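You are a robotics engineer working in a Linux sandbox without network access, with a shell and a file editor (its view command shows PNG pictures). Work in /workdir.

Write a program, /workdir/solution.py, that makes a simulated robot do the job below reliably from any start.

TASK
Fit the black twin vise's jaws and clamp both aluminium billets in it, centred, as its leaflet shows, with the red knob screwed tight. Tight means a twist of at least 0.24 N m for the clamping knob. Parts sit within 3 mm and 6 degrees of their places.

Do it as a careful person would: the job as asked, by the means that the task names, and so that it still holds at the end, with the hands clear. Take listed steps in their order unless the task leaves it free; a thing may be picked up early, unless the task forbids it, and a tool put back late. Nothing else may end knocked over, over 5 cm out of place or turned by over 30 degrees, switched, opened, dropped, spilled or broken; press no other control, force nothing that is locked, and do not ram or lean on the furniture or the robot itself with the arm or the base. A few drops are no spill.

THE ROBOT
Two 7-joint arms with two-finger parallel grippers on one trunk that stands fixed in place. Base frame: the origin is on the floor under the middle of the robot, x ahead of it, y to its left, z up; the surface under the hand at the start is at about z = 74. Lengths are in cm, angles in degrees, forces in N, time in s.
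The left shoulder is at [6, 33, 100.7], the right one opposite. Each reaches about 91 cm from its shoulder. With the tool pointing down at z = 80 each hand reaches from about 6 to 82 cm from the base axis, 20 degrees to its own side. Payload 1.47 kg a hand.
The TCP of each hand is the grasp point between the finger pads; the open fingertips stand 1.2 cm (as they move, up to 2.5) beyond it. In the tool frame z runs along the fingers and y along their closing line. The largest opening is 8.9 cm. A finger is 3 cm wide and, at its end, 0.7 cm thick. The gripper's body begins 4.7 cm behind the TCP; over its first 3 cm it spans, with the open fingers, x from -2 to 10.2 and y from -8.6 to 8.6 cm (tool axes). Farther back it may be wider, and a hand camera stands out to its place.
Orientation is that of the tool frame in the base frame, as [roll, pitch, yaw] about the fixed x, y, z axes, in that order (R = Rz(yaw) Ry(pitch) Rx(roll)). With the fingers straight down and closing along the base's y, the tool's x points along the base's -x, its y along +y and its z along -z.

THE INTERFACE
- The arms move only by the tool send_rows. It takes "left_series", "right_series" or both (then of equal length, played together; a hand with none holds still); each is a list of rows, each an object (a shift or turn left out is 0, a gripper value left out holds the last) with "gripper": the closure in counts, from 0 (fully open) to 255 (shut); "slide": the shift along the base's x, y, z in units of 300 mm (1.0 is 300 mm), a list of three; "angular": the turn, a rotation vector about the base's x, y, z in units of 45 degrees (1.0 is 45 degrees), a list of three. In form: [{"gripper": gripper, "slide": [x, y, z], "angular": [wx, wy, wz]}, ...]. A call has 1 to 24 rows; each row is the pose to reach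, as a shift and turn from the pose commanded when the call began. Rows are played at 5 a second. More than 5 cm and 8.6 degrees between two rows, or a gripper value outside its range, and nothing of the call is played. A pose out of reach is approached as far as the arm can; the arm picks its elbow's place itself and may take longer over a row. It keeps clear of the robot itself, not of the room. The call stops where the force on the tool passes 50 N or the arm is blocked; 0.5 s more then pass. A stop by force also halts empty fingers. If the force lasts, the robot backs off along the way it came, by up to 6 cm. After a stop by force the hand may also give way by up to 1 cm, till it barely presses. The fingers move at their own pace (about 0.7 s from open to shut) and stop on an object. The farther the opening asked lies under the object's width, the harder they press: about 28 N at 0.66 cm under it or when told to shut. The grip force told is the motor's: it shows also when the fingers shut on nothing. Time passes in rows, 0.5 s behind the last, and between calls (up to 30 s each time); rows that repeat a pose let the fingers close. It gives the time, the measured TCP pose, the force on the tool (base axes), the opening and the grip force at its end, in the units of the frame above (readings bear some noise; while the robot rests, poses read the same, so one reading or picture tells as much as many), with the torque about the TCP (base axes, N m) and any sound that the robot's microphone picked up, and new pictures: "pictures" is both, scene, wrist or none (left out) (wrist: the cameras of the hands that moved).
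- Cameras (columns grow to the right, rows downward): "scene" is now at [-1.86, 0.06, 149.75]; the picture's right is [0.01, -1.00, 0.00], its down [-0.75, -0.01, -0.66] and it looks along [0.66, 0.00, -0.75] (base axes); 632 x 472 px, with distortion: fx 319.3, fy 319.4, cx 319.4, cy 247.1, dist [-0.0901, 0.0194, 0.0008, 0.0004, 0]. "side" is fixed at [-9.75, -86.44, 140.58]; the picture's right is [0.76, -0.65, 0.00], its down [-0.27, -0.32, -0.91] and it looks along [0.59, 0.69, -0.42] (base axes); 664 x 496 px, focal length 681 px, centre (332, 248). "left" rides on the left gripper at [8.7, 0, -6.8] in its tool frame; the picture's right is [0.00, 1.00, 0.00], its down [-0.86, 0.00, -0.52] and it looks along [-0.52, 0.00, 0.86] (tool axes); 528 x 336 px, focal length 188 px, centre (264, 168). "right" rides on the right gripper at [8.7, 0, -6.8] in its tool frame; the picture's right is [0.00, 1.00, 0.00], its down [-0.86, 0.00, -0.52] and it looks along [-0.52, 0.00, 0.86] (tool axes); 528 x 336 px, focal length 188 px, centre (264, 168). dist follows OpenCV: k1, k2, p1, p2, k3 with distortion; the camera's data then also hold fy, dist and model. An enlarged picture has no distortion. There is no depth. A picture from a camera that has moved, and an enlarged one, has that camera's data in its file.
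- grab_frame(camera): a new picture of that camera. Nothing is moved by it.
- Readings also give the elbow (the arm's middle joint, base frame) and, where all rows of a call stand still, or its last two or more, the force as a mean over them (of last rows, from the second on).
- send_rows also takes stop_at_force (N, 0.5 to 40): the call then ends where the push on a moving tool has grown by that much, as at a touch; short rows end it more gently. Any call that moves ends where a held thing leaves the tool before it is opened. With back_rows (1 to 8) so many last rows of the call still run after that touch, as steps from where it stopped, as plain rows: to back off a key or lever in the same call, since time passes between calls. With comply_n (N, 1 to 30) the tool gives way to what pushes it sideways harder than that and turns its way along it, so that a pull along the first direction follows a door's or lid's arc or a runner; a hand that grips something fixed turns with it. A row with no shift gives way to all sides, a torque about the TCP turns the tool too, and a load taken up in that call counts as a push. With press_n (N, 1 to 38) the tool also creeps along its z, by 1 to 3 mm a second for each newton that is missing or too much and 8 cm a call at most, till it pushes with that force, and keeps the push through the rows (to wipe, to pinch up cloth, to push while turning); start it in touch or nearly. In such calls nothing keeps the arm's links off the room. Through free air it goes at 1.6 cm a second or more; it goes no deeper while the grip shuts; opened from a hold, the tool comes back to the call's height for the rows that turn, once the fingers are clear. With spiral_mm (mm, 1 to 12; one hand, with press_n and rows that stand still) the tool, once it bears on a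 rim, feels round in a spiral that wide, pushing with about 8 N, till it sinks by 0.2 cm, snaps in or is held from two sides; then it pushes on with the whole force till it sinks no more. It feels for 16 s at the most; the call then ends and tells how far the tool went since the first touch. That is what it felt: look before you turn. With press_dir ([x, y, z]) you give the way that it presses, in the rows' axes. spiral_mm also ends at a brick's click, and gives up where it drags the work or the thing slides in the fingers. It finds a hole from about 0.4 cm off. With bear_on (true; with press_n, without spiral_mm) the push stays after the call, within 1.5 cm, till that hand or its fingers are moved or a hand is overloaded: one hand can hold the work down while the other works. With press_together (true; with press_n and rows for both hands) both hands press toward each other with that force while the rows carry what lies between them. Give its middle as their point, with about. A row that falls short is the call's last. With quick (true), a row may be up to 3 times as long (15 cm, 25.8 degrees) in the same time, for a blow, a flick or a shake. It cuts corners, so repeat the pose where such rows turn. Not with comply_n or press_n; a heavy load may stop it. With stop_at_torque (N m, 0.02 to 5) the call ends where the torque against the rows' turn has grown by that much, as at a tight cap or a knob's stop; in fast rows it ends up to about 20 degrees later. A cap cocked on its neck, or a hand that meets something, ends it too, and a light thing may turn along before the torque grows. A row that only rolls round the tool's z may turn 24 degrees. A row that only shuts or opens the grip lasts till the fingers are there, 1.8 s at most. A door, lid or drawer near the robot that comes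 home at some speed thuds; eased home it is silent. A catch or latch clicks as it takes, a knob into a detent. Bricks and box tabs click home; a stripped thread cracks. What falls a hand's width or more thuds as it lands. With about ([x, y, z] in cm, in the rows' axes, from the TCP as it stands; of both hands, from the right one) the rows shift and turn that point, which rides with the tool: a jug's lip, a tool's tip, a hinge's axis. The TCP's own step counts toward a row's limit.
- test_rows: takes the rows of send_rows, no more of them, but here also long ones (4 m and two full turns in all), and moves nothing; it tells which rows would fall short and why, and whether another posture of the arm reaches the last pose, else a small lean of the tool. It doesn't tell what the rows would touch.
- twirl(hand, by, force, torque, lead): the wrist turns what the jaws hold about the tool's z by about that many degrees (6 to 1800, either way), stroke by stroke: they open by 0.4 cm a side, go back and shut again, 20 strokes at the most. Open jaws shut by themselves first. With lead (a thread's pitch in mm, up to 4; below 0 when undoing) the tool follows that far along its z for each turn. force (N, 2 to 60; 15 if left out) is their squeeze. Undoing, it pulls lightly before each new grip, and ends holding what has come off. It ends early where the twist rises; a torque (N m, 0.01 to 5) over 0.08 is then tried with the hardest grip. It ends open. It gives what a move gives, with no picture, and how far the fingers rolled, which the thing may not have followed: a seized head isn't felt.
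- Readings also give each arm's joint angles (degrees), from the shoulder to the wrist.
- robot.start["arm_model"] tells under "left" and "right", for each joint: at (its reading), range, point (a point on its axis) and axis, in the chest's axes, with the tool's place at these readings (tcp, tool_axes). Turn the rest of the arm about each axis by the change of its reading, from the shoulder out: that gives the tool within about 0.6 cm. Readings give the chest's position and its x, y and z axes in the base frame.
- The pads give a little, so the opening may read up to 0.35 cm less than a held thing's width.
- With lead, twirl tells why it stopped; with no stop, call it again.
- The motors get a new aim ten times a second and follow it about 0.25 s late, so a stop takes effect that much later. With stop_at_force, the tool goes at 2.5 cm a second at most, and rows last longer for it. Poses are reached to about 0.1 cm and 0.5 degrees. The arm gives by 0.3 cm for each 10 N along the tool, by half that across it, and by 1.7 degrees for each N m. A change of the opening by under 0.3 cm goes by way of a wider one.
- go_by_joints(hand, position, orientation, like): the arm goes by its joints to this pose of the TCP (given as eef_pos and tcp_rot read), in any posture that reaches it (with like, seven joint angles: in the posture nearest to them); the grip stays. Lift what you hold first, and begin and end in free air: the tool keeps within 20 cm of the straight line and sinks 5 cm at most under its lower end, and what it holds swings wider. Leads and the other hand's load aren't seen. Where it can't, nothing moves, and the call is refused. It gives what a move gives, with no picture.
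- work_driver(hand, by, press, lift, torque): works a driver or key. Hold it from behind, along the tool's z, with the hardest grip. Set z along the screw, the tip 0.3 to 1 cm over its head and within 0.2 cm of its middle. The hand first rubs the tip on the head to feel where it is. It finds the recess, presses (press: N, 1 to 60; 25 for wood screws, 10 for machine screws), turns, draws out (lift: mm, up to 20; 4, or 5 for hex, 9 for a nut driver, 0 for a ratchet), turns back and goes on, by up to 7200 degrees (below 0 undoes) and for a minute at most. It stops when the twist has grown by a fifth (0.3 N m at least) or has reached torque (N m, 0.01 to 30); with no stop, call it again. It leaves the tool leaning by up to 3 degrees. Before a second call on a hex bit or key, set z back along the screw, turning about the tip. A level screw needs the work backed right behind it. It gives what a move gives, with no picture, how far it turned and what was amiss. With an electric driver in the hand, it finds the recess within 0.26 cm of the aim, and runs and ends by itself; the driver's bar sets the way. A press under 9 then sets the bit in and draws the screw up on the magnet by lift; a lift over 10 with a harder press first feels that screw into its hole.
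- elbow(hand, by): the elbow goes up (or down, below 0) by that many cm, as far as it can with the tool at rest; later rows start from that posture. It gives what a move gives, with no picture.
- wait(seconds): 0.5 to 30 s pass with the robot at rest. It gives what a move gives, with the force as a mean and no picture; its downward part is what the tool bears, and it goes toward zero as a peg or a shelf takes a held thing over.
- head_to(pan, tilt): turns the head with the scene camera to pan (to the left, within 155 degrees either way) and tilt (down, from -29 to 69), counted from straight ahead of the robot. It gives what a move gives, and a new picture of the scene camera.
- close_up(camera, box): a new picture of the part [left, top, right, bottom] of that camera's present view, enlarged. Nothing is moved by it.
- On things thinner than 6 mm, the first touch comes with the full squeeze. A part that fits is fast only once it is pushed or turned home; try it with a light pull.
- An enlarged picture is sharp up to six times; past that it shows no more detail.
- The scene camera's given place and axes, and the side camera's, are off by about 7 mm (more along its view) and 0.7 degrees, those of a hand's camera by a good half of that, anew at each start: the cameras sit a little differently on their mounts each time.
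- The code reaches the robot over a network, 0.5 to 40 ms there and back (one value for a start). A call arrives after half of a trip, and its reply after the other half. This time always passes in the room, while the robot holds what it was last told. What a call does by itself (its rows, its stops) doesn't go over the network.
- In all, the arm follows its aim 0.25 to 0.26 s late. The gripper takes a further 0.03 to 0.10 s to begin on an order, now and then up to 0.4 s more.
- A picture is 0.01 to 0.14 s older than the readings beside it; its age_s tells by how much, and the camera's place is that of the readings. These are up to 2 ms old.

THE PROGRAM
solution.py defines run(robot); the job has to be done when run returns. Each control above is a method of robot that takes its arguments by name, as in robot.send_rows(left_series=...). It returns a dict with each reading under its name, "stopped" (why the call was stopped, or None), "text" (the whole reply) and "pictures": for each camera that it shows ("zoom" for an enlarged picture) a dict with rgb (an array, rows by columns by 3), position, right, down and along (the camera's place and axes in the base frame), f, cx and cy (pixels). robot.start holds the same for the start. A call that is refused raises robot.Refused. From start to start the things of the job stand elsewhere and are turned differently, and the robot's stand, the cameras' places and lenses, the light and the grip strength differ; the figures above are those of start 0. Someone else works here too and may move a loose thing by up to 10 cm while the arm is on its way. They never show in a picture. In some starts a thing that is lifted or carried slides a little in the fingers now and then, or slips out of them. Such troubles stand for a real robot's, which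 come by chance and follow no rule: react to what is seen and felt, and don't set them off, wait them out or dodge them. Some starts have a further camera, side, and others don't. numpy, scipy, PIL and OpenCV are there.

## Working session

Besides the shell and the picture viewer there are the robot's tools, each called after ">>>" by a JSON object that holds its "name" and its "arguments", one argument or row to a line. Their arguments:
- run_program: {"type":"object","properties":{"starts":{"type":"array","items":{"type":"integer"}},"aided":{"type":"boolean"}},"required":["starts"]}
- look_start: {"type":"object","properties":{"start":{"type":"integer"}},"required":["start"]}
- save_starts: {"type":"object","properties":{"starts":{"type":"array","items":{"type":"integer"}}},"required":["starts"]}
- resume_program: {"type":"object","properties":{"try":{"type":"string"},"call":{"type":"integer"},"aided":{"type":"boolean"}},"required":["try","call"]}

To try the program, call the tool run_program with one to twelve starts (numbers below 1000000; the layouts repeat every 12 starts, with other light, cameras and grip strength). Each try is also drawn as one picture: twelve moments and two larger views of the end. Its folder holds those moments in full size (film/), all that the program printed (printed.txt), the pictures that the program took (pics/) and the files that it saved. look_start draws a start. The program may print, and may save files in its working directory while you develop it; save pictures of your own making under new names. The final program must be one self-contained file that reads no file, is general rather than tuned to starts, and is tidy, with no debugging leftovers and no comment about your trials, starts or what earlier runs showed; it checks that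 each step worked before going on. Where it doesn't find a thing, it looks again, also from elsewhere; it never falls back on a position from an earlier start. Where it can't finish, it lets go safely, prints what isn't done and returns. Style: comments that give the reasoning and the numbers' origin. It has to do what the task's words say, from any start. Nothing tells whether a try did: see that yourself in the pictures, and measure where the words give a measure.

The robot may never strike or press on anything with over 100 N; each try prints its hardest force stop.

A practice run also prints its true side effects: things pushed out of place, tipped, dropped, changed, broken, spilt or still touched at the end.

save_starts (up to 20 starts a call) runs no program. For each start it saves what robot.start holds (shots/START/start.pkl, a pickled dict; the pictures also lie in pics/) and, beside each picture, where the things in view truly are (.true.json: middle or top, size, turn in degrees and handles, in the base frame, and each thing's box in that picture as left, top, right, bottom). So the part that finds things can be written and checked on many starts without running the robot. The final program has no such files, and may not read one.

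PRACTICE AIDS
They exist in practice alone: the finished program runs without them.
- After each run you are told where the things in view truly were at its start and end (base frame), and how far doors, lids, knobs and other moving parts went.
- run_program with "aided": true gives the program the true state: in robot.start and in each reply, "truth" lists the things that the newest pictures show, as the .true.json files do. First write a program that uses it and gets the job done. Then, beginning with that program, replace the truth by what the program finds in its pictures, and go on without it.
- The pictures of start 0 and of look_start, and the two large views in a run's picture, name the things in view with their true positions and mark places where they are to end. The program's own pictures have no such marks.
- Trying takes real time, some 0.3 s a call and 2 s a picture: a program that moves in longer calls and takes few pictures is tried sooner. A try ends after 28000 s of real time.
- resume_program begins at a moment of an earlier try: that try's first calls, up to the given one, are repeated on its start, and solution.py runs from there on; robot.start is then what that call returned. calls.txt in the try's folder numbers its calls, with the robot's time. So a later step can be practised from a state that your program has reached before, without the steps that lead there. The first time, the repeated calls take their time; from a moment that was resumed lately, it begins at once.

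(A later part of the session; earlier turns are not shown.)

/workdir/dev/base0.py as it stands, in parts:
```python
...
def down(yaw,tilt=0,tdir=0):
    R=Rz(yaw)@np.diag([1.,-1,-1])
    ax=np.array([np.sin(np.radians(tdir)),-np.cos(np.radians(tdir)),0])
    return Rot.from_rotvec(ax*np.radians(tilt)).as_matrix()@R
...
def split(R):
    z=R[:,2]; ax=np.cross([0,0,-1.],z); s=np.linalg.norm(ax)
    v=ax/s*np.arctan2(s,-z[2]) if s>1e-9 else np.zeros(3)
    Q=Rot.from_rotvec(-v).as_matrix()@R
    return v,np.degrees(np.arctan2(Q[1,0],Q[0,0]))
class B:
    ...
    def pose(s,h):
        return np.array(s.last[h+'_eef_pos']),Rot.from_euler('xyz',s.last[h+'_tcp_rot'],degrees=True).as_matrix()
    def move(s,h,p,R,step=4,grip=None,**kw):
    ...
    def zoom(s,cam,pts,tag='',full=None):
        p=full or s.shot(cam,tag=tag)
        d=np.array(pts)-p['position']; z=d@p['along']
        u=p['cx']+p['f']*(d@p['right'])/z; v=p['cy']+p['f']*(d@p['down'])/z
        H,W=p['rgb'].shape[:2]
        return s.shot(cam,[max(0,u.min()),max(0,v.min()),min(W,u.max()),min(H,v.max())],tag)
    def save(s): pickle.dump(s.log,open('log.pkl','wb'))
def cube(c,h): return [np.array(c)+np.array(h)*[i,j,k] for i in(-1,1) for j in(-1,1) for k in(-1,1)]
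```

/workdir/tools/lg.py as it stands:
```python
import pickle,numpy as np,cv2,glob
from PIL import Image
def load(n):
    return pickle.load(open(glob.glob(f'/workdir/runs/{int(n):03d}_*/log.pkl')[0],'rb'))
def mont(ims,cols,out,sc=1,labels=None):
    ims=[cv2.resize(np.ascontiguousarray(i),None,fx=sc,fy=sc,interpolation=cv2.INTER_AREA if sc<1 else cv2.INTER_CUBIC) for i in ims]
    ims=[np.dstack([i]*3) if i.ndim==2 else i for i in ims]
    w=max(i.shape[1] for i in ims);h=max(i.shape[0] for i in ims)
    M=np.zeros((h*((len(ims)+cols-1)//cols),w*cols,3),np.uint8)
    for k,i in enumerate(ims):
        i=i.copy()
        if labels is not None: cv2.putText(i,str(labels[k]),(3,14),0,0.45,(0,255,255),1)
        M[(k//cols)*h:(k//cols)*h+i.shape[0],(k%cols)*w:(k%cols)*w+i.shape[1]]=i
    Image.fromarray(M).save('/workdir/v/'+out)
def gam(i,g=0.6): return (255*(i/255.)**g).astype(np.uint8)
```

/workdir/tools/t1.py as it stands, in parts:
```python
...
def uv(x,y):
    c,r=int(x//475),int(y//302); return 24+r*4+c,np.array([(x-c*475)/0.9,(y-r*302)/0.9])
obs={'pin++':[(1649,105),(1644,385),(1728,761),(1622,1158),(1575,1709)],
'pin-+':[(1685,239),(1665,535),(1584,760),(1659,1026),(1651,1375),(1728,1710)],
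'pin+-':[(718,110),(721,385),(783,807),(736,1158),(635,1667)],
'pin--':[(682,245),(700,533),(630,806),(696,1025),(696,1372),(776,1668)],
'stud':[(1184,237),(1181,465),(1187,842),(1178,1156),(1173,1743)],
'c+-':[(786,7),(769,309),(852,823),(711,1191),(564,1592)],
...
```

```bash
cd /workdir; cat dev/base0.py > solution.py; cat >> solution.py <<'EOF'
def run(robot):
    b=B(robot)
    b.move('left',[40,45,105],down(90))
    b.move('right',[50,-25,95],down(150))
    def look(h,c,yaw,tilt,tdir,tag,dist=15):
        R=down(yaw,tilt,tdir); c=np.array(c)
        p=c-R@(np.array([8.65,0,-6.8])+dist*np.array([-.52,0,.86]))
        q=b.pose(h)[0]
        b.move(h,[q[0],q[1],93],b.pose(h)[1]); b.move(h,[p[0],p[1],93],R); b.move(h,p,R); b.move(h,p,R)
        b.zoom(h,cube(c,[3.5,3.5,1.5]),tag)
    for c,tag,y0 in (([56.5,-9,75.1],'fixed',15),([56,-19.3,75.1],'slide',35),([62.7,-30.6,75.8],'knob',0)):
        look('right',c,y0+90,0,0,tag,18)
        look('right',c,y0+160,28,y0-20,tag,20)
        look('right',c,y0-130,25,y0+50,tag,20)
        look('right',c,y0-70,0,0,tag,18)
    b.move('right',[55,-40,100],down(0))
    c=[66.6,15.8,75.6]
    look('left',c,-90,0,0,'wedge',18)
    look('left',c,-165,25,15,'wedge',21)
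    look('left',c,130,20,-50,'wedge',21)
    look('left',c,10,0,0,'wedge',18)
    b.save()
EOF
mkdir -p src; cat > dev/core0.py <<'EOF'
import numpy as np, cv2
from scipy.spatial import ConvexHull
from scipy.spatial.transform import Rotation as Rot
def frame(p=(0,0,0),R=np.eye(3)):
    T=np.eye(4); T[:3,:3]=R; T[:3,3]=p; return T
def turn(v): return cv2.Rodrigues(np.radians(np.asarray(v,float)))[0]
def apply(T,P): return P@T[:3,:3].T+T[:3,3]
inv=np.linalg.inv
class View:
    def __init__(s,p):
        s.rgb=p['rgb']; s.img=cv2.GaussianBlur(p['rgb'].astype(np.float32),(0,0),0.8)
        U,_,V=np.linalg.svd(np.array([p['right'],p['down'],p['along']]).T)
        s.T=frame(p['position'],U@V); s.f=p['f']; s.c=np.array([p['cx'],p['cy']])-0.5
    def px(s,Q): return Q[...,:2]/np.maximum(Q[...,2:],0.1)*s.f+s.c
def hidden(P,eye,solids,eps=0.02):
    out=np.zeros(len(P),bool)
    for E in solids:
        a=P@E[:,:3].T+E[:,3]+eps; d=(eye-P)@E[:,:3].T
        d[np.abs(d)<1e-9]=1e-9
        t=-a/d
        out|=np.maximum(np.where(d<0,t,0).max(1),0)<np.minimum(np.where(d>0,t,1).min(1),1)
    return out
class Sh:
    def __init__(s): s.seg=[]; s.hulls=[]
    def line(s,a,b,n=8):
        q=np.linspace(a,b,n+1); s.seg+=list(np.stack([q[:-1],q[1:]],1))
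    def loop(s,P,n=8):
        for a,b in zip(P,np.roll(P,-1,0)): s.line(a,b,n)
    def ring(s,c,r,n=16):
        P=np.array(c)+r*np.array([[np.cos(a),np.sin(a),0] for a in np.arange(n)*2*np.pi/n])*(1+(np.pi/n)**2/3); s.loop(P,1); return P
    def solid(s,P): s.hulls.append(np.array(P))
    def solids(s): return [ConvexHull(P).equations for P in s.hulls]
def match(v,T,seg,solids,r):
    Q=apply(T,seg); ab=v.px(Q); m=ab.mean(1); t=ab[:,1]-ab[:,0]
    n=t[:,::-1]*[1,-1]/np.maximum(np.linalg.norm(t,axis=1,keepdims=True),1e-6)
    H,W=v.img.shape[:2]
    ok=~hidden(seg.mean(1),inv(T)[:3,3],solids)&(m>3).all(1)&(m<[W-3,H-3]).all(1)
    s=np.arange(-r-1,r+1.01,0.5); G=m[:,None,None]+n[:,None,None]*s[None,:,None,None]+t[:,None,None]*np.linspace(-.4,.4,7)[None,None,:,None]
    G=G.reshape(len(m),-1,2).astype(np.float32)
    pr=cv2.remap(v.img,G,None,cv2.INTER_LINEAR,borderMode=cv2.BORDER_REPLICATE).reshape(len(m),len(s),7,3).mean(2)
    g=np.linalg.norm(pr[:,2:]-pr[:,:-2],axis=2); s=s[1:-1]
    pk=(g[:,1:-1]>=g[:,2:])&(g[:,1:-1]>g[:,:-2])
    k=np.argmax(pk*np.sqrt(g[:,1:-1])*np.exp(-.5*(s[1:-1]/r*1.3)**2),1)+1; i=np.arange(len(m))
    a,b,c=g[i,k-1],g[i,k],g[i,k+1]
    d=s[k]+0.5*np.clip((a-c)/(2*(a-2*b+c)-1e-6),-1,1)
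    w=ok*pk.any(1)*b**2/(b**2+5**2)
    return m+n*d[:,None],n,w
def draw(v,T,seg,solids,sc=1,g=0.7):
    im=cv2.resize((255*(v.rgb/255.)**g).astype(np.uint8),None,fx=sc,fy=sc,interpolation=cv2.INTER_CUBIC)
    ab=(v.px(apply(T,seg))+.5)*sc-.5; ok=~hidden(seg.mean(1),inv(T)[:3,3],solids)
    for a,b in ab[ok]:
        if np.abs([a,b]).max()<1e4: cv2.line(im,tuple(((.75*a+.25*b)*16).astype(int)),tuple(((.25*a+.75*b)*16).astype(int)),(0,255,0),1,cv2.LINE_AA,4)
    return im
def gfit(views,model,x,rs=(12,8,5,4,3,3,2.5,2.5)):
    # model(x dict) -> (Sh, [T cam<-obj per view])
    K=list(x); x=np.array([x[k] for k in K],float)
    M=lambda x:model(dict(zip(K,x)))
    for r in rs:
        sh,Ts=M(x); so=sh.solids(); ms=[match(v,T,np.array(sh.seg),so,r) for v,T in zip(views,Ts)]
        def res(x):
            sh,Ts=M(x); S=np.array(sh.seg)
            return np.concatenate([((v.px(apply(T,S)).mean(1)-m)*n).sum(1) for v,T,(m,n,w) in zip(views,Ts,ms)])
        w0=np.concatenate([m[2] for m in ms]); e=res(x)
        J=np.array([(res(x+d*1e-3)-e)/1e-3 for d in np.eye(len(x))]).T; dx=0*x
        for it in range(8):
            w=w0/(1+((e+J@dx)/(r/3))**2)**2
            A=J.T@(J*w[:,None])+np.eye(len(x))*5; dx=-np.linalg.solve(A,J.T@(w*e))
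        x=x+dx
    sd=np.sqrt(np.diag(np.linalg.inv(A)))
    print('rms',np.sqrt((w*e*e).sum()/w.sum()),'inl',w.sum()/w0.sum())
    print(', '.join(f'{k}={a:.3f}({s:.3f})' for k,a,s in zip(K,x,sd)))
    return dict(zip(K,x))
EOF
cat > tools/t2.py <<'EOF'
import sys; sys.path.insert(0,'/workdir/dev')
from core0 import *; from lg import *
L=load(4); I=[i for i in range(24,48) if i%4]
def box(s,x0,x1,y0,y1,z0,z1,n=8):
    P=np.array([[x0,y0,z1],[x1,y0,z1],[x1,y1,z1],[x0,y1,z1]]); s.loop(P,n); s.solid(np.r_[P,P*[1,1,0]+[0,0,z0]])
for mode in ('cam','tcp'):
  V=[View(L[i]) for i in I]
  if mode=='tcp':
    D=[]
    for v,i in zip(V,I):
        R=Rot.from_euler('xyz',L[i]['read']['right_tcp_rot'],degrees=True).as_matrix()
        a=np.arcsin(.517); M=np.array([[0,1,0],[-np.cos(a),0,-np.sin(a)],[-np.sin(a),0,np.cos(a)]]).T
        D.append(Rot.from_matrix(R@M@v.T[:3,:3].T).as_rotvec(degrees=True))
    print(np.round(D[::3],3)); D=turn(np.mean(D,0))
    for v in V: v.T[:3,:3]=D@v.T[:3,:3]
  def model(x):
    g=type('o',(),x); s=Sh()
    box(s,-g.L,g.L,-g.W,g.W,-5,0,20)
    for a in(-1,1):
        for b in(-1,1):
            s.ring([a*g.px,b*g.py,g.ph],g.pr,12); P=s.ring([a*g.px,b*g.py,g.ph2],g.pr2,12); s.solid(np.r_[P,P*[1,1,0]])
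        box(s,-g.rx,g.rx,a*g.ry,a*g.W,0,g.rh)
        box(s,a*g.sx0,a*g.sx1,-g.ry,g.ry,0,g.rh)
        box(s,-g.tx,g.tx,a*g.ty,a*g.ry,0,g.th,2)
    s.ring([0,0,g.sh],g.sr); P=s.ring([0,0,g.sh2],g.sr2); s.solid(np.r_[P,P*[1,1,0]]); s.ring([0,0,g.wh],g.wr)
    P=np.array([[g.fa,g.fw],[g.fl,g.fb],[g.fl,-g.fb],[g.fa,-g.fw]]); P=np.c_[np.r_[P,-P],[g.fz]*8]; s.loop(P)
    X=frame([g.cx,g.cy,g.cz],turn([g.ca,g.cb,g.cc])); O=frame([g.x,g.y,g.z],turn([0,0,g.yaw])@turn([g.r1,g.r2,0]))
    return s,[inv(v.T@X)@O for v in V]
  x=dict(x=68.14,y=-3.04,z=80.08,yaw=90.4,r1=0,r2=0,cx=.147,cy=.217,cz=-.217,ca=.665,cb=.274,cc=-.438,L=11,W=4.17,px=9.1,py=2,ph=1.4,pr=.27,ph2=1.28,pr2=.4,rx=4,ry=3.55,rh=.4,sx0=3.4,sx1=3.9,tx=.7,ty=2.85,th=.4,sh=4.5,sr=.3,sh2=4.4,sr2=.4,wh=.15,wr=.7,fa=10.5,fw=5.6,fl=13,fb=3.2,fz=-4.7)
  x=gfit(V,model,x,(14,10,8,5,4,3,3,2.5,2.5))
s,Ts=model(x)
mont([draw(v,T,np.array(s.seg),s.solids()) for v,T in zip(V,Ts)][3:15],3,'a.png')
EOF
cd tools; python3 t2.py
```

```text
rms 0.3902022434351802 inl 0.5886473955564853
x=68.185(0.002), y=-3.053(0.001), z=80.663(0.020), yaw=89.318(0.049), r1=0.084(0.024), r2=0.041(0.015), cx=0.265(0.009), cy=0.332(0.009), cz=-1.520(0.039), ca=0.073(0.022), cb=-0.188(0.026), cc=0.552(0.043), L=11.399(0.013), W=4.330(0.006), px=9.450(0.011), py=2.075(0.003), ph=1.525(0.008), pr=0.293(0.002), ph2=1.379(0.008), pr2=0.408(0.002), rx=4.112(0.005), ry=3.716(0.005), rh=0.448(0.006), sx0=3.605(0.005), sx1=4.110(0.006), tx=0.683(0.005), ty=2.955(0.009), th=0.421(0.013), sh=4.531(0.013), sr=0.314(0.003), sh2=4.531(0.013), sr2=0.314(0.003), wh=0.257(0.015), wr=0.732(0.004), fa=10.774(0.023), fw=5.749(0.013), fl=13.133(0.016), fb=3.030(0.021), fz=-4.506(0.042)
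[[ 0.043  0.054 -0.062]
 [ 0.058 -0.023 -0.049]
 [ 0.071  0.056 -0.022]
 [ 0.113  0.025 -0.014]
 [ 0.114  0.022  0.012]
 [ 0.091  0.053 -0.037]]
rms 0.3983188426285129 inl 0.5688225988277926
x=68.178(0.002), y=-3.025(0.002), z=80.684(0.020), yaw=89.399(0.051), r1=0.097(0.025), r2=0.003(0.016), cx=0.253(0.009), cy=0.361(0.010), cz=-1.597(0.040), ca=0.118(0.023), cb=-0.137(0.027), cc=0.464(0.044), L=11.433(0.013), W=4.341(0.006), px=9.480(0.012), py=2.081(0.003), ph=1.530(0.008), pr=0.294(0.002), ph2=1.380(0.009), pr2=0.408(0.003), rx=4.128(0.005), ry=3.726(0.005), rh=0.447(0.006), sx0=3.618(0.005), sx1=4.126(0.006), tx=0.688(0.006), ty=2.962(0.009), th=0.429(0.014), sh=4.545(0.013), sr=0.314(0.004), sh2=4.545(0.013), sr2=0.314(0.004), wh=0.248(0.016), wr=0.735(0.004), fa=10.821(0.024), fw=5.765(0.013), fl=13.181(0.016), fb=3.037(0.021), fz=-4.527(0.046)
```

>>> {"name": "run_program", "arguments": {
  "starts": [0],
  "aided": true
}}

```text
start 0: the program ran to its end; ended at 139 s after 104 calls; force stops 0; side effects: none; picture: runs/005_start0/film.png
truly, at the start (base frame, cm): fixed jaw middle [57.7, 11.4, 75.1], turned -85.0 degrees; sliding jaw middle [67.8, 24.0, 75.1], turned -93.0 degrees; aluminium billet middle [75.0, 15.9, 75.7], turned 1.0 degrees; fixed jaw middle [56.5, -9.0, 75.1], turned 105.0 degrees; sliding jaw middle [56.0, -19.3, 75.1], turned 125.0 degrees; aluminium billet middle [67.0, -20.0, 75.7], turned -29.0 degrees; brass wedge middle [66.6, 15.8, 75.6], turned -74.0 degrees; clamping knob middle [62.7, -30.6, 75.8], turned -90.0 degrees
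truly, at the end (base frame, cm): fixed jaw middle [57.7, 11.4, 75.1], turned -85.0 degrees; sliding jaw middle [67.8, 24.0, 75.1], turned -93.0 degrees; aluminium billet middle [75.0, 15.9, 75.7], turned 1.0 degrees; fixed jaw middle [56.5, -9.0, 75.1], turned 105.0 degrees; sliding jaw middle [56.0, -19.3, 75.1], turned 125.0 degrees; aluminium billet middle [67.0, -20.0, 75.7], turned -29.0 degrees; brass wedge middle [66.6, 15.8, 75.6], turned -74.0 degrees; clamping knob middle [62.7, -30.6, 75.8], turned -90.0 degrees; twist drill middle [64.9, 31.0, 79.2], turned -90.0 degrees; ruby stylus middle [71.1, 31.0, 78.6], turned -90.0 degrees; touch probe middle [77.3, 34.0, 77.5], turned -90.0 degrees; collet nut middle [71.1, 36.8, 77.1], turned -90.0 degrees; gold collet middle [64.9, 37.0, 76.0], turned -90.0 degrees; leaflet middle [95.8, -7.8, 87.3], turned -87.0 degrees; towel middle [84.6, -55.5, 75.9], its own corners [[82.9, -56.4, 74.1], [78.7, -63.9, 75.2], [89.6, -64.0, 74.1], [93.1, -43.7, 74.1]], 25% lying open
-8.8, 14.6, 1.6, 124.8, 39.5, 32.8, 90.9] [-0.3, -0.9, 0.2]
right t 98.1 err [-0.07  0.25  0.17] [0. 0. 0.] [-7.7, 5.4, -0.7, 121.6, 31.1, 43.6, 100.9] [0.7, -0.3, -0.5]
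right t 100.8 err [ 0.11 -0.18  0.11] [ 0.25  0.2  -0.1 ] [-1.0, 21.1, 2.9, 95.5, -0.9, 63.7, 72.3] [0.9, 0.9, -0.7]
right t 102.0 err [ 0.05  0.09 -0.23] [-0.28 -0.1  -0.  ] [-0.1, 26.8, 2.3, 102.3, -1.7, 50.8, 73.1] [-0.6, -0.3, 0.2]
right t 102.7 err [-0.04 -0.04 -0.02] [ 0.22 -0.03 -0.1 ] [-0.6, 26.5, 2.5, 102.4, -1.1, 51.1, 72.5] [-0.2, -0.5, 0.1]
right t 105.0 err [-0.01 -0.09  0.17] [ 0.1 -0.2  0.5] [-14.2, 3.5, 6.1, 107.1, -0.3, 69.2, -8.5] [-0.3, -0.4, -0.5]
left t 106.3 err [ 0.05  0.1  -0.03] [ 0.   0.2 -0. ] [-11.9, -18.1, -7.3, 141.6, -2.7, 56.7, 72.6] [0.4, -0.5, 0.7]
left t 111.4 err [-0.17 -0.09  0.03] [-0.1  0.5  0.2] [7.6, 34.7, 12.7, 75.5, -7.3, 71.0, -69.2] [-0.2, 0.2, 0.7]
left t 112.5 err [ 0.08 -0.11  0.16] [-0.1 -0.3 -0.2] [7.6, 39.1, 12.0, 82.9, -8.9, 58.7, -68.6] [1.0, -0.1, -0.1]
left t 113.2 err [-0.04  0.09 -0.08] [-0.1  0.2  0.3] [7.5, 39.3, 12.0, 82.9, -8.7, 58.9, -68.4] [-0.3, -0.6, 0.8]
left t 114.3 err [ 0.01  0.03 -0.02] [ 0.  -0.1 -0.2] [7.3, 34.5, 12.9, 75.9, -7.6, 70.4, -69.3] [-1.1, 0.0, 0.1]
left t 117.7 err [-0.05 -0.01 -0.07] [-0.06 -0.12  0.16] [4.0, 10.7, 19.8, 117.7, -32.8, 36.3, -117.9] [0.0, 0.6, 0.6]
left t 118.8 err [ 0.17 -0.15  0.03] [ 0.11 -0.07 -0.16] [6.8, 19.6, 15.5, 119.2, -45.0, 28.0, -106.9] [0.2, 0.3, -0.2]
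left t 119.5 err [-0.08 -0.03  0.01] [ 0.   0.  -0.2] [6.7, 19.2, 15.5, 119.9, -45.0, 27.7, -106.8] [0.1, 0.2, 0.2]
left t 120.6 err [-0.16  0.07 -0.09] [0. 0. 0.] [3.5, 10.5, 20.3, 118.0, -32.6, 36.3, -118.4] [0.6, 0.5, 0.0]
left t 129.6 err [0.14 0.04 0.05] [ 0.04 -0.21  0.27] [14.0, 13.6, -5.3, 111.3, 21.6, 41.5, 124.6] [0.3, 0.0, 0.5]
left t 130.6 err [-0.18  0.25  0.01] [0.09 0.2  0.17] [12.9, 20.2, -3.4, 115.3, 26.9, 32.0, 118.6] [-0.2, -0.3, -0.2]
left t 131.3 err [ 0.05 -0.06  0.05] [ 0.09  0.2  -0.43] [13.0, 20.6, -3.3, 114.7, 26.8, 32.2, 118.5] [0.2, 0.6, 0.0]
left t 132.4 err [ 0.12 -0.17 -0.08] [-0.02 -0.14  0.03] [14.4, 14.1, -5.6, 110.7, 21.7, 42.1, 124.2] [0.8, -0.2, 0.4]
left t 136.7 err [-0.04  0.01  0.04] [-0.05  0.3   0.3 ] [10.4, 35.5, 7.4, 73.7, -4.4, 71.4, 28.2] [-0.1, 0.0, -0.2]
left t 137.9 err [ 0.01 -0.03 -0.12] [ 0.   0.  -0.2] [10.6, 39.8, 6.8, 81.6, -5.1, 58.9, 28.3] [-1.1, -0.6, -0.6]
left t 138.6 err [ 0.02 -0.01  0.14] [ 0.02 -0.1  -0.2 ] [10.5, 39.5, 6.9, 81.5, -5.1, 59.1, 28.3] [-0.2, 0.2, 0.8]
```

View /workdir/v/a.png

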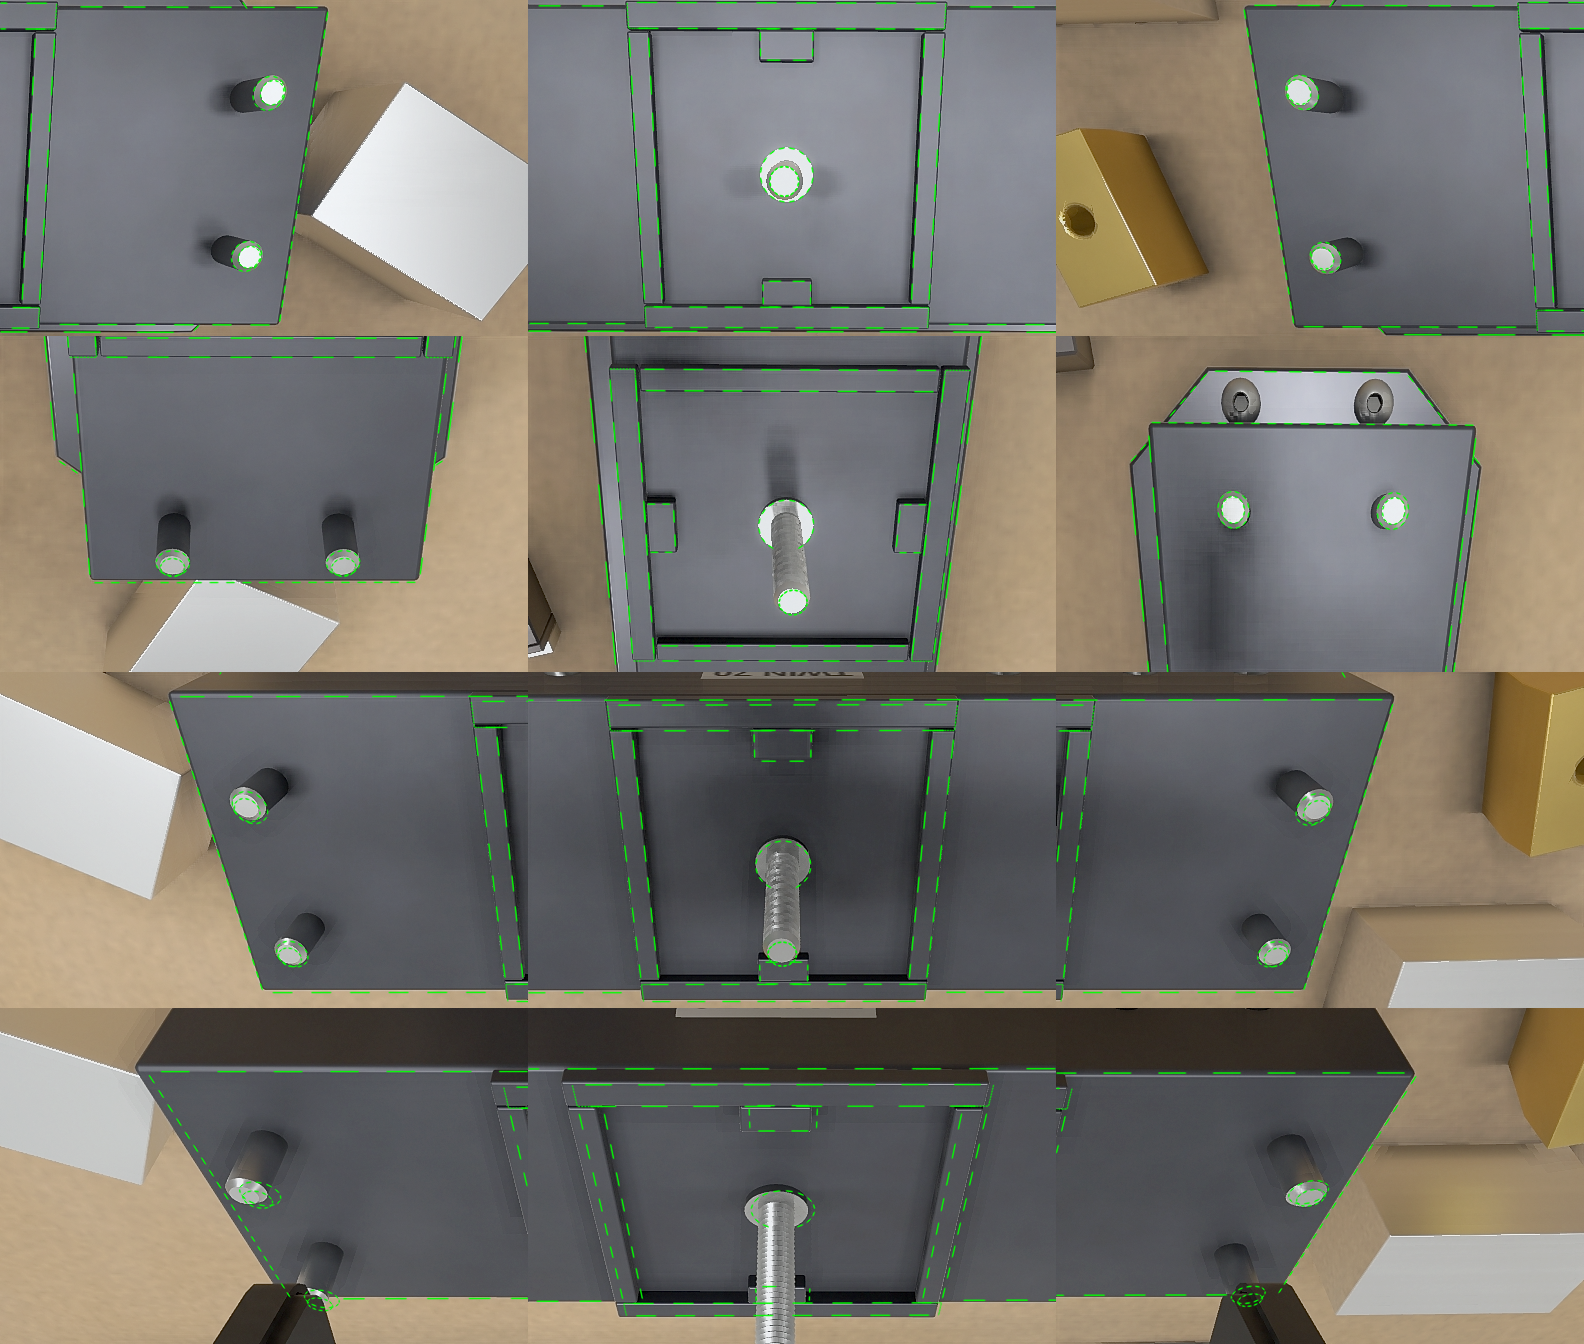

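```bash
cd /workdir/tools; cat > t3.py <<'EOF'
import sys; sys.path.insert(0,'/workdir/dev')
from core0 import *; from lg import *
from scipy.optimize import least_squares
exec(open('t1.py').read().split("del obs")[0])
P0={'pin++':[70.08,6.07,81.49],'pin-+':[66.08,6.04,81.46],'pin+-':[70.21,-12.12,81.55],'pin--':[66.19,-12.19,81.48],'stud':[68.14,-3.03,84.57]}
O=[];ims=[]
for j,k in enumerate(P0):
    for xy in obs[k]:
        i,u=uv(*xy); v=View(L[i]); a=np.arange(32)*np.pi/16
        def ring(r):
            q=v.px(apply(inv(v.T),P0[k]+r*np.c_[np.cos(a),np.sin(a),0*a])); return q-v.px(apply(inv(v.T),np.array(P0[k])))
        best=(-1,)
        D=np.stack(np.meshgrid(np.arange(-4,4,.1),np.arange(-4,4,.1)),-1).reshape(-1,1,2)+u
        for r in (.27,.28,.29,.3,.31):
            g=lambda r:cv2.remap(v.img,(D+ring(r)).astype(np.float32),None,cv2.INTER_LINEAR).mean(2)
            s=np.sqrt(np.abs(g(r-.02)-g(r+.02))).mean(1)
            if s.max()>best[0]: best=(s.max(),D[s.argmax(),0],r)
        u=best[1]; O.append((j,v,u,i))
        im=cv2.warpAffine(v.rgb,np.array([[3,0,75-3*u[0]],[0,3,75-3*u[1]]]),(150,150),flags=cv2.INTER_CUBIC)
        for q in ring(best[2])[::2]*3+75: im[int(round(q[1])),int(round(q[0]))]=[255,0,0]
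        ims.append(im)
mont(ims,9,'a.png')
def res(x,mode):
    o=[]
    for j,v,u,i in O:
        T=v.T.copy()
        if 'b' in mode: T[:3,:3]=turn(x[22:25])@T[:3,:3]
        Q=apply(inv(T@frame(x[:3],turn(x[3:6]))),x[6+3*j:9+3*j])
        if 'f' in mode: Q[:2]*=1+x[21]
        if 'k' in mode: Q[:2]*=1+x[25]*(Q[:2]@Q[:2])/Q[2]**2
        o+=list((v.px(Q)-u)/v.f*Q[2])
    return np.array(o)
for mode in ('','f','b','fb','fk'):
    s=least_squares(res,np.r_[np.zeros(6),np.ravel(list(P0.values())),0,0,0,0,0],args=(mode,))
    print(mode,np.std(s.fun),s.x[:6].round(3),s.x[21:].round(4)); print(s.x[6:21].reshape(-1,3).round(3))
    if mode in('','fb'):
        for g in range(6,12): print(g,[ (o[0],*np.round(e,3).tolist()) for o,e in zip(O,s.fun.reshape(-1,2)) if o[3]//4==g])
EOF
python3 t3.py; python3 -c "
from lg import *
L=load(5)
I=[i for i,p in enumerate(L) if p['box'] is not None]
mont([gam(L[i]['rgb'],.8) for i in I],4,'b.png',0.9,I)"
```

```text
 0.027089496874182988 [ 0.137  0.231 -0.125  0.848  0.286 -0.412] [2151.2904 2088.2724  927.7548  107.3796  575.4732]
[[ 70.073   6.054  81.529]
 [ 66.086   6.017  81.505]
 [ 70.21  -12.103  81.541]
 [ 66.204 -12.159  81.501]
 [ 68.138  -3.032  84.533]]
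6 [(0, -0.019, 0.002), (1, -0.008, 0.01), (2, -0.047, -0.01), (3, -0.021, 0.003), (4, -0.045, 0.027)]
7 [(0, 0.029, -0.004), (1, 0.027, -0.005), (2, -0.012, 0.022), (3, 0.023, 0.02), (4, 0.033, -0.01)]
8 [(0, -0.037, -0.014), (1, -0.005, -0.005), (2, 0.008, 0.027), (3, -0.018, 0.039), (4, -0.014, -0.018)]
9 [(0, 0.005, 0.03), (1, -0.029, 0.006), (2, 0.002, 0.022), (3, 0.006, -0.026), (4, 0.009, 0.026)]
10 [(1, 0.058, 0.015), (3, 0.095, 0.015)]
11 [(0, -0.011, -0.012), (1, -0.009, -0.022), (2, 0.001, -0.034), (3, -0.02, -0.06), (4, -0.004, -0.041)]
f 0.026856082997963958 [ 0.137  0.25   0.09   0.959  0.288 -0.407] [-1.0700000e-02  5.5309250e+03  2.1576139e+03 -3.5143240e+02
 -1.5383513e+03]
[[ 70.076   6.055  81.502]
 [ 66.09    6.017  81.481]
 [ 70.212 -12.106  81.513]
 [ 66.206 -12.16   81.476]
 [ 68.136  -3.032  84.51 ]]
b 0.02138343020270594 [ 0.094  0.236 -0.157  0.838  0.66  -1.136] [ 1.3951261e+03 -4.5980000e-01 -1.7000000e-03 -4.6250000e-01
  1.0716877e+03]
[[ 70.02    5.931  81.446]
 [ 66.023   5.878  81.419]
 [ 70.264 -12.24   81.658]
 [ 66.262 -12.312  81.623]
 [ 68.137  -3.16   84.551]]
fb 0.02128331183023947 [ 0.097  0.243 -0.005  0.912  0.654 -1.121] [-6.4000000e-03 -4.5740000e-01 -1.4300000e-02 -4.5470000e-01
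 -2.6337351e+03]
[[ 70.026   5.926  81.42 ]
 [ 66.031   5.872  81.395]
 [ 70.267 -12.235  81.63 ]
 [ 66.268 -12.306  81.596]
 [ 68.14   -3.16   84.526]]
6 [(0, 0.005, -0.012), (1, 0.013, -0.003), (2, -0.026, 0.005), (3, -0.01, 0.021), (4, -0.028, 0.028)]
7 [(0, 0.02, -0.005), (1, 0.015, 0.003), (2, -0.015, 0.021), (3, 0.014, 0.014), (4, 0.047, -0.015)]
8 [(0, -0.039, -0.022), (1, 0.006, -0.021), (2, 0.007, -0.006), (3, 0.0, 0.001), (4, -0.012, -0.044)]
9 [(0, -0.013, 0.023), (1, -0.036, -0.006), (2, -0.009, 0.032), (3, -0.001, -0.012), (4, -0.01, 0.024)]
10 [(1, 0.027, 0.013), (3, 0.06, 0.011)]
11 [(0, -0.004, 0.021), (1, 0.003, 0.017), (2, -0.003, -0.031), (3, -0.013, -0.046), (4, -0.0, -0.012)]
fk 0.026766249701498452 [ 0.135  0.247  0.18   0.913  0.297 -0.403] [-1.5900000e-02  4.8032442e+03  4.2754368e+03 -5.3154070e+02
 -1.0200000e-02]
[[ 70.083   6.076  81.526]
 [ 66.087   6.035  81.506]
 [ 70.218 -12.127  81.536]
 [ 66.203 -12.178  81.501]
 [ 68.133  -3.032  84.536]]
```

View /workdir/v/a.png

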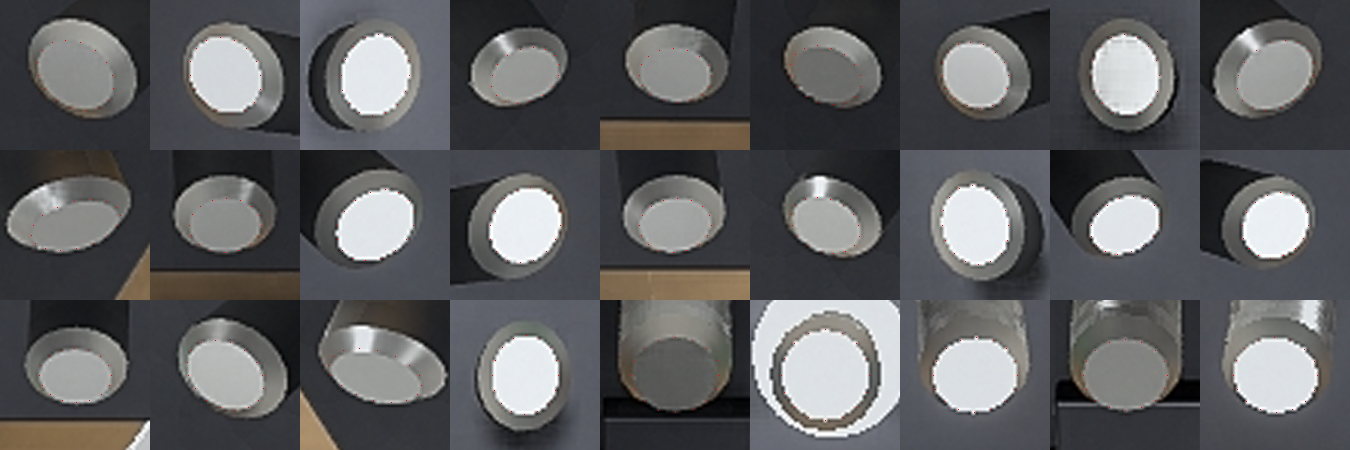

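View /workdir/v/b.png

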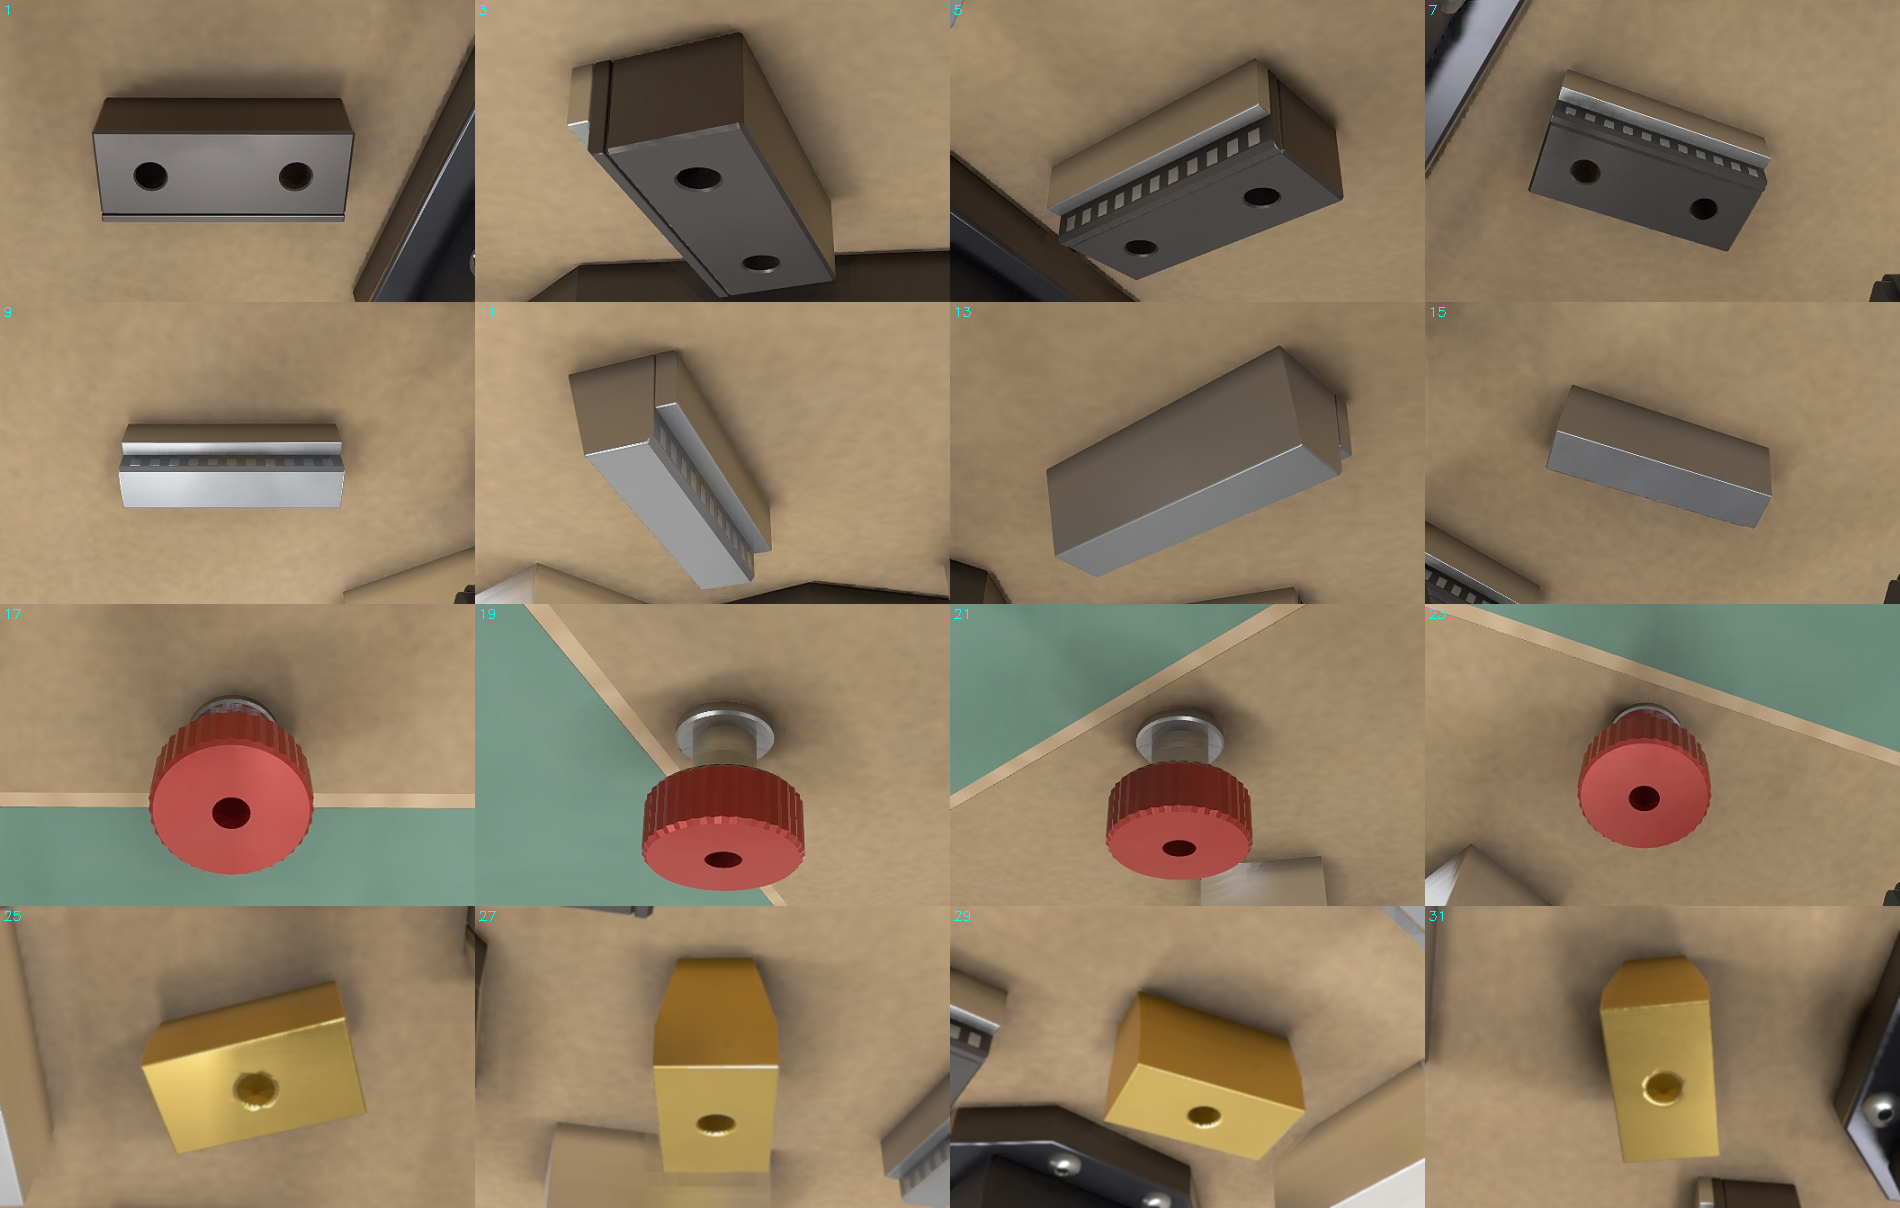

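```bash
cd /workdir/tools; cat > t2.py <<'EOF'
import sys; sys.path.insert(0,'/workdir/dev')
from core0 import *; from lg import *
np.set_printoptions(suppress=True,precision=3,linewidth=150)
L=load(4); I=[i for i in range(24,48) if i%4]
def box(s,x0,x1,y0,y1,z0,z1,n=8):
    P=np.array([[x0,y0,z1],[x1,y0,z1],[x1,y1,z1],[x0,y1,z1]]); s.loop(P,n); s.solid(np.r_[P,P*[1,1,0]+[0,0,z0]])
V=[View(L[i]) for i in I]
X=frame([.137,.231,-.125],turn([.848,.286,-.412]))
def model(x):
    g=type('o',(),{**FIX,**x}); s=Sh()
    box(s,-g.L,g.L,-g.W,g.W,-5,0,20)
    for a in(-1,1):
        for b in(-1,1):
            s.ring([a*g.px,b*g.py,g.ph],g.pr,12); P=s.ring([a*g.px,b*g.py,g.ph2],g.pr2,12); s.solid(np.r_[P,P*[1,1,0]])
        box(s,-g.rx,g.rx,a*g.ry,a*g.W,0,g.rh)
        box(s,a*g.sx0,a*g.sx1,-g.ry,g.ry,0,g.rh)
        box(s,-g.tx,g.tx,a*g.ty,a*g.ry,0,g.th,2)
    P=s.ring([0,0,g.sh],g.sr); s.solid(np.r_[P*[1.3,1.3,.98],P*[1.3,1.3,0]]); s.ring([0,0,g.wh],g.wr)
    P=np.array([[g.fa,g.fw],[g.fl,g.fb],[g.fl,-g.fb],[g.fa,-g.fw]]); P=np.c_[np.r_[P,-P],[g.fz]*8]; s.loop(P)
    return s,[inv(v.T@X)@frame(np.array([68.14,-3.045,81.52-g.ph])+[x[f'{k}{i//4}'] for k in 'xyz'],turn([x[f'{k}{i//4}'] for k in 'abc'])@turn([0,0,90.4])) for v,i in zip(V,I)]
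FIX=dict(L=11,W=4.17,px=9.1,py=2,ph=1.45,pr=.28,ph2=1.33,pr2=.4,rx=3.97,ry=3.57,rh=.4,sx0=3.46,sx1=3.96,tx=.67,ty=2.85,th=.4,sh=4.47,sr=.3,wh=.15,wr=.7,fa=10.5,fw=5.55,fl=12.8,fb=3.0,fz=-4.5)
x={f'{k}{g}':0 for g in range(6,12) for k in 'xyzabc'}
x=gfit(V,model,x,(8,5,4,3,3))
x.update({k:v for k,v in FIX.items() if k!='px'})
x=gfit(V,model,x,(6,5,4,3,3,2.5,2.5))
for g in range(6,12): print(np.array([x[f'{k}{g}'] for k in 'xyzabc']))
s,Ts=model(x)
mont([draw(v,T,np.array(s.seg),s.solids()) for v,T in zip(V,Ts)][6:15],3,'a.png')
EOF
python3 t2.py
```

```text
rms 0.44052768556561095 inl 0.6264361327996779
x6=0.002(0.003), y6=-0.034(0.002), z6=-0.041(0.006), a6=-0.040(0.051), b6=-0.494(0.073), c6=-0.033(0.026), x7=0.031(0.002), y7=0.031(0.002), z7=-0.017(0.006), a7=-0.310(0.049), b7=-0.587(0.063), c7=0.080(0.018), x8=0.013(0.002), y8=-0.028(0.003), z8=-0.011(0.006), a8=0.582(0.042), b8=0.014(0.060), c8=-0.023(0.018), x9=0.013(0.004), y9=-0.002(0.002), z9=-0.060(0.006), a9=-0.056(0.046), b9=0.190(0.073), c9=0.075(0.027), x10=0.136(0.007), y10=-0.056(0.004), z10=-0.098(0.004), a10=-0.298(0.034), b10=0.682(0.050), c10=-0.039(0.047), x11=-0.005(0.002), y11=0.050(0.003), z11=0.025(0.006), a11=-0.665(0.041), b11=-0.124(0.060), c11=-0.026(0.019)
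rms 0.28241754809609176 inl 0.7502412274590053
x6=0.013(0.004), y6=-0.034(0.002), z6=-0.025(0.006), a6=-0.030(0.037), b6=-0.732(0.067), c6=-0.027(0.023), x7=0.033(0.002), y7=0.032(0.002), z7=-0.010(0.006), a7=-0.244(0.037), b7=-0.693(0.061), c7=0.073(0.017), x8=0.013(0.002), y8=-0.015(0.003), z8=0.010(0.008), a8=0.589(0.041), b8=0.012(0.047), c8=-0.032(0.018), x9=-0.002(0.004), y9=-0.001(0.002), z9=-0.035(0.006), a9=-0.061(0.033), b9=0.680(0.064), c9=0.058(0.023), x10=0.057(0.009), y10=-0.060(0.004), z10=-0.037(0.007), a10=-0.276(0.037), b10=1.116(0.052), c10=-0.488(0.047), x11=-0.002(0.002), y11=0.037(0.003), z11=0.049(0.008), a11=-0.703(0.041), b11=-0.092(0.050), c11=-0.022(0.018), L=10.981(0.004), W=4.180(0.003), py=2.001(0.002), ph=1.491(0.007), pr=0.283(0.002), ph2=1.360(0.007), pr2=0.398(0.002), rx=3.955(0.002), ry=3.576(0.002), rh=0.457(0.005), sx0=3.465(0.003), sx1=3.954(0.003), tx=0.659(0.005), ty=2.842(0.007), th=0.451(0.011), sh=4.400(0.011), sr=0.301(0.003), wh=0.293(0.014), wr=0.703(0.003), fa=10.396(0.022), fw=5.555(0.011), fl=12.681(0.012), fb=3.069(0.017), fz=-4.393(0.039)
[ 0.013 -0.034 -0.025 -0.03  -0.732 -0.027]
[ 0.033  0.032 -0.01  -0.244 -0.693  0.073]
[ 0.013 -0.015  0.01   0.589  0.012 -0.032]
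[-0.002 -0.001 -0.035 -0.061  0.68   0.058]
[ 0.057 -0.06  -0.037 -0.276  1.116 -0.488]
[-0.002  0.037  0.049 -0.703 -0.092 -0.022]
```

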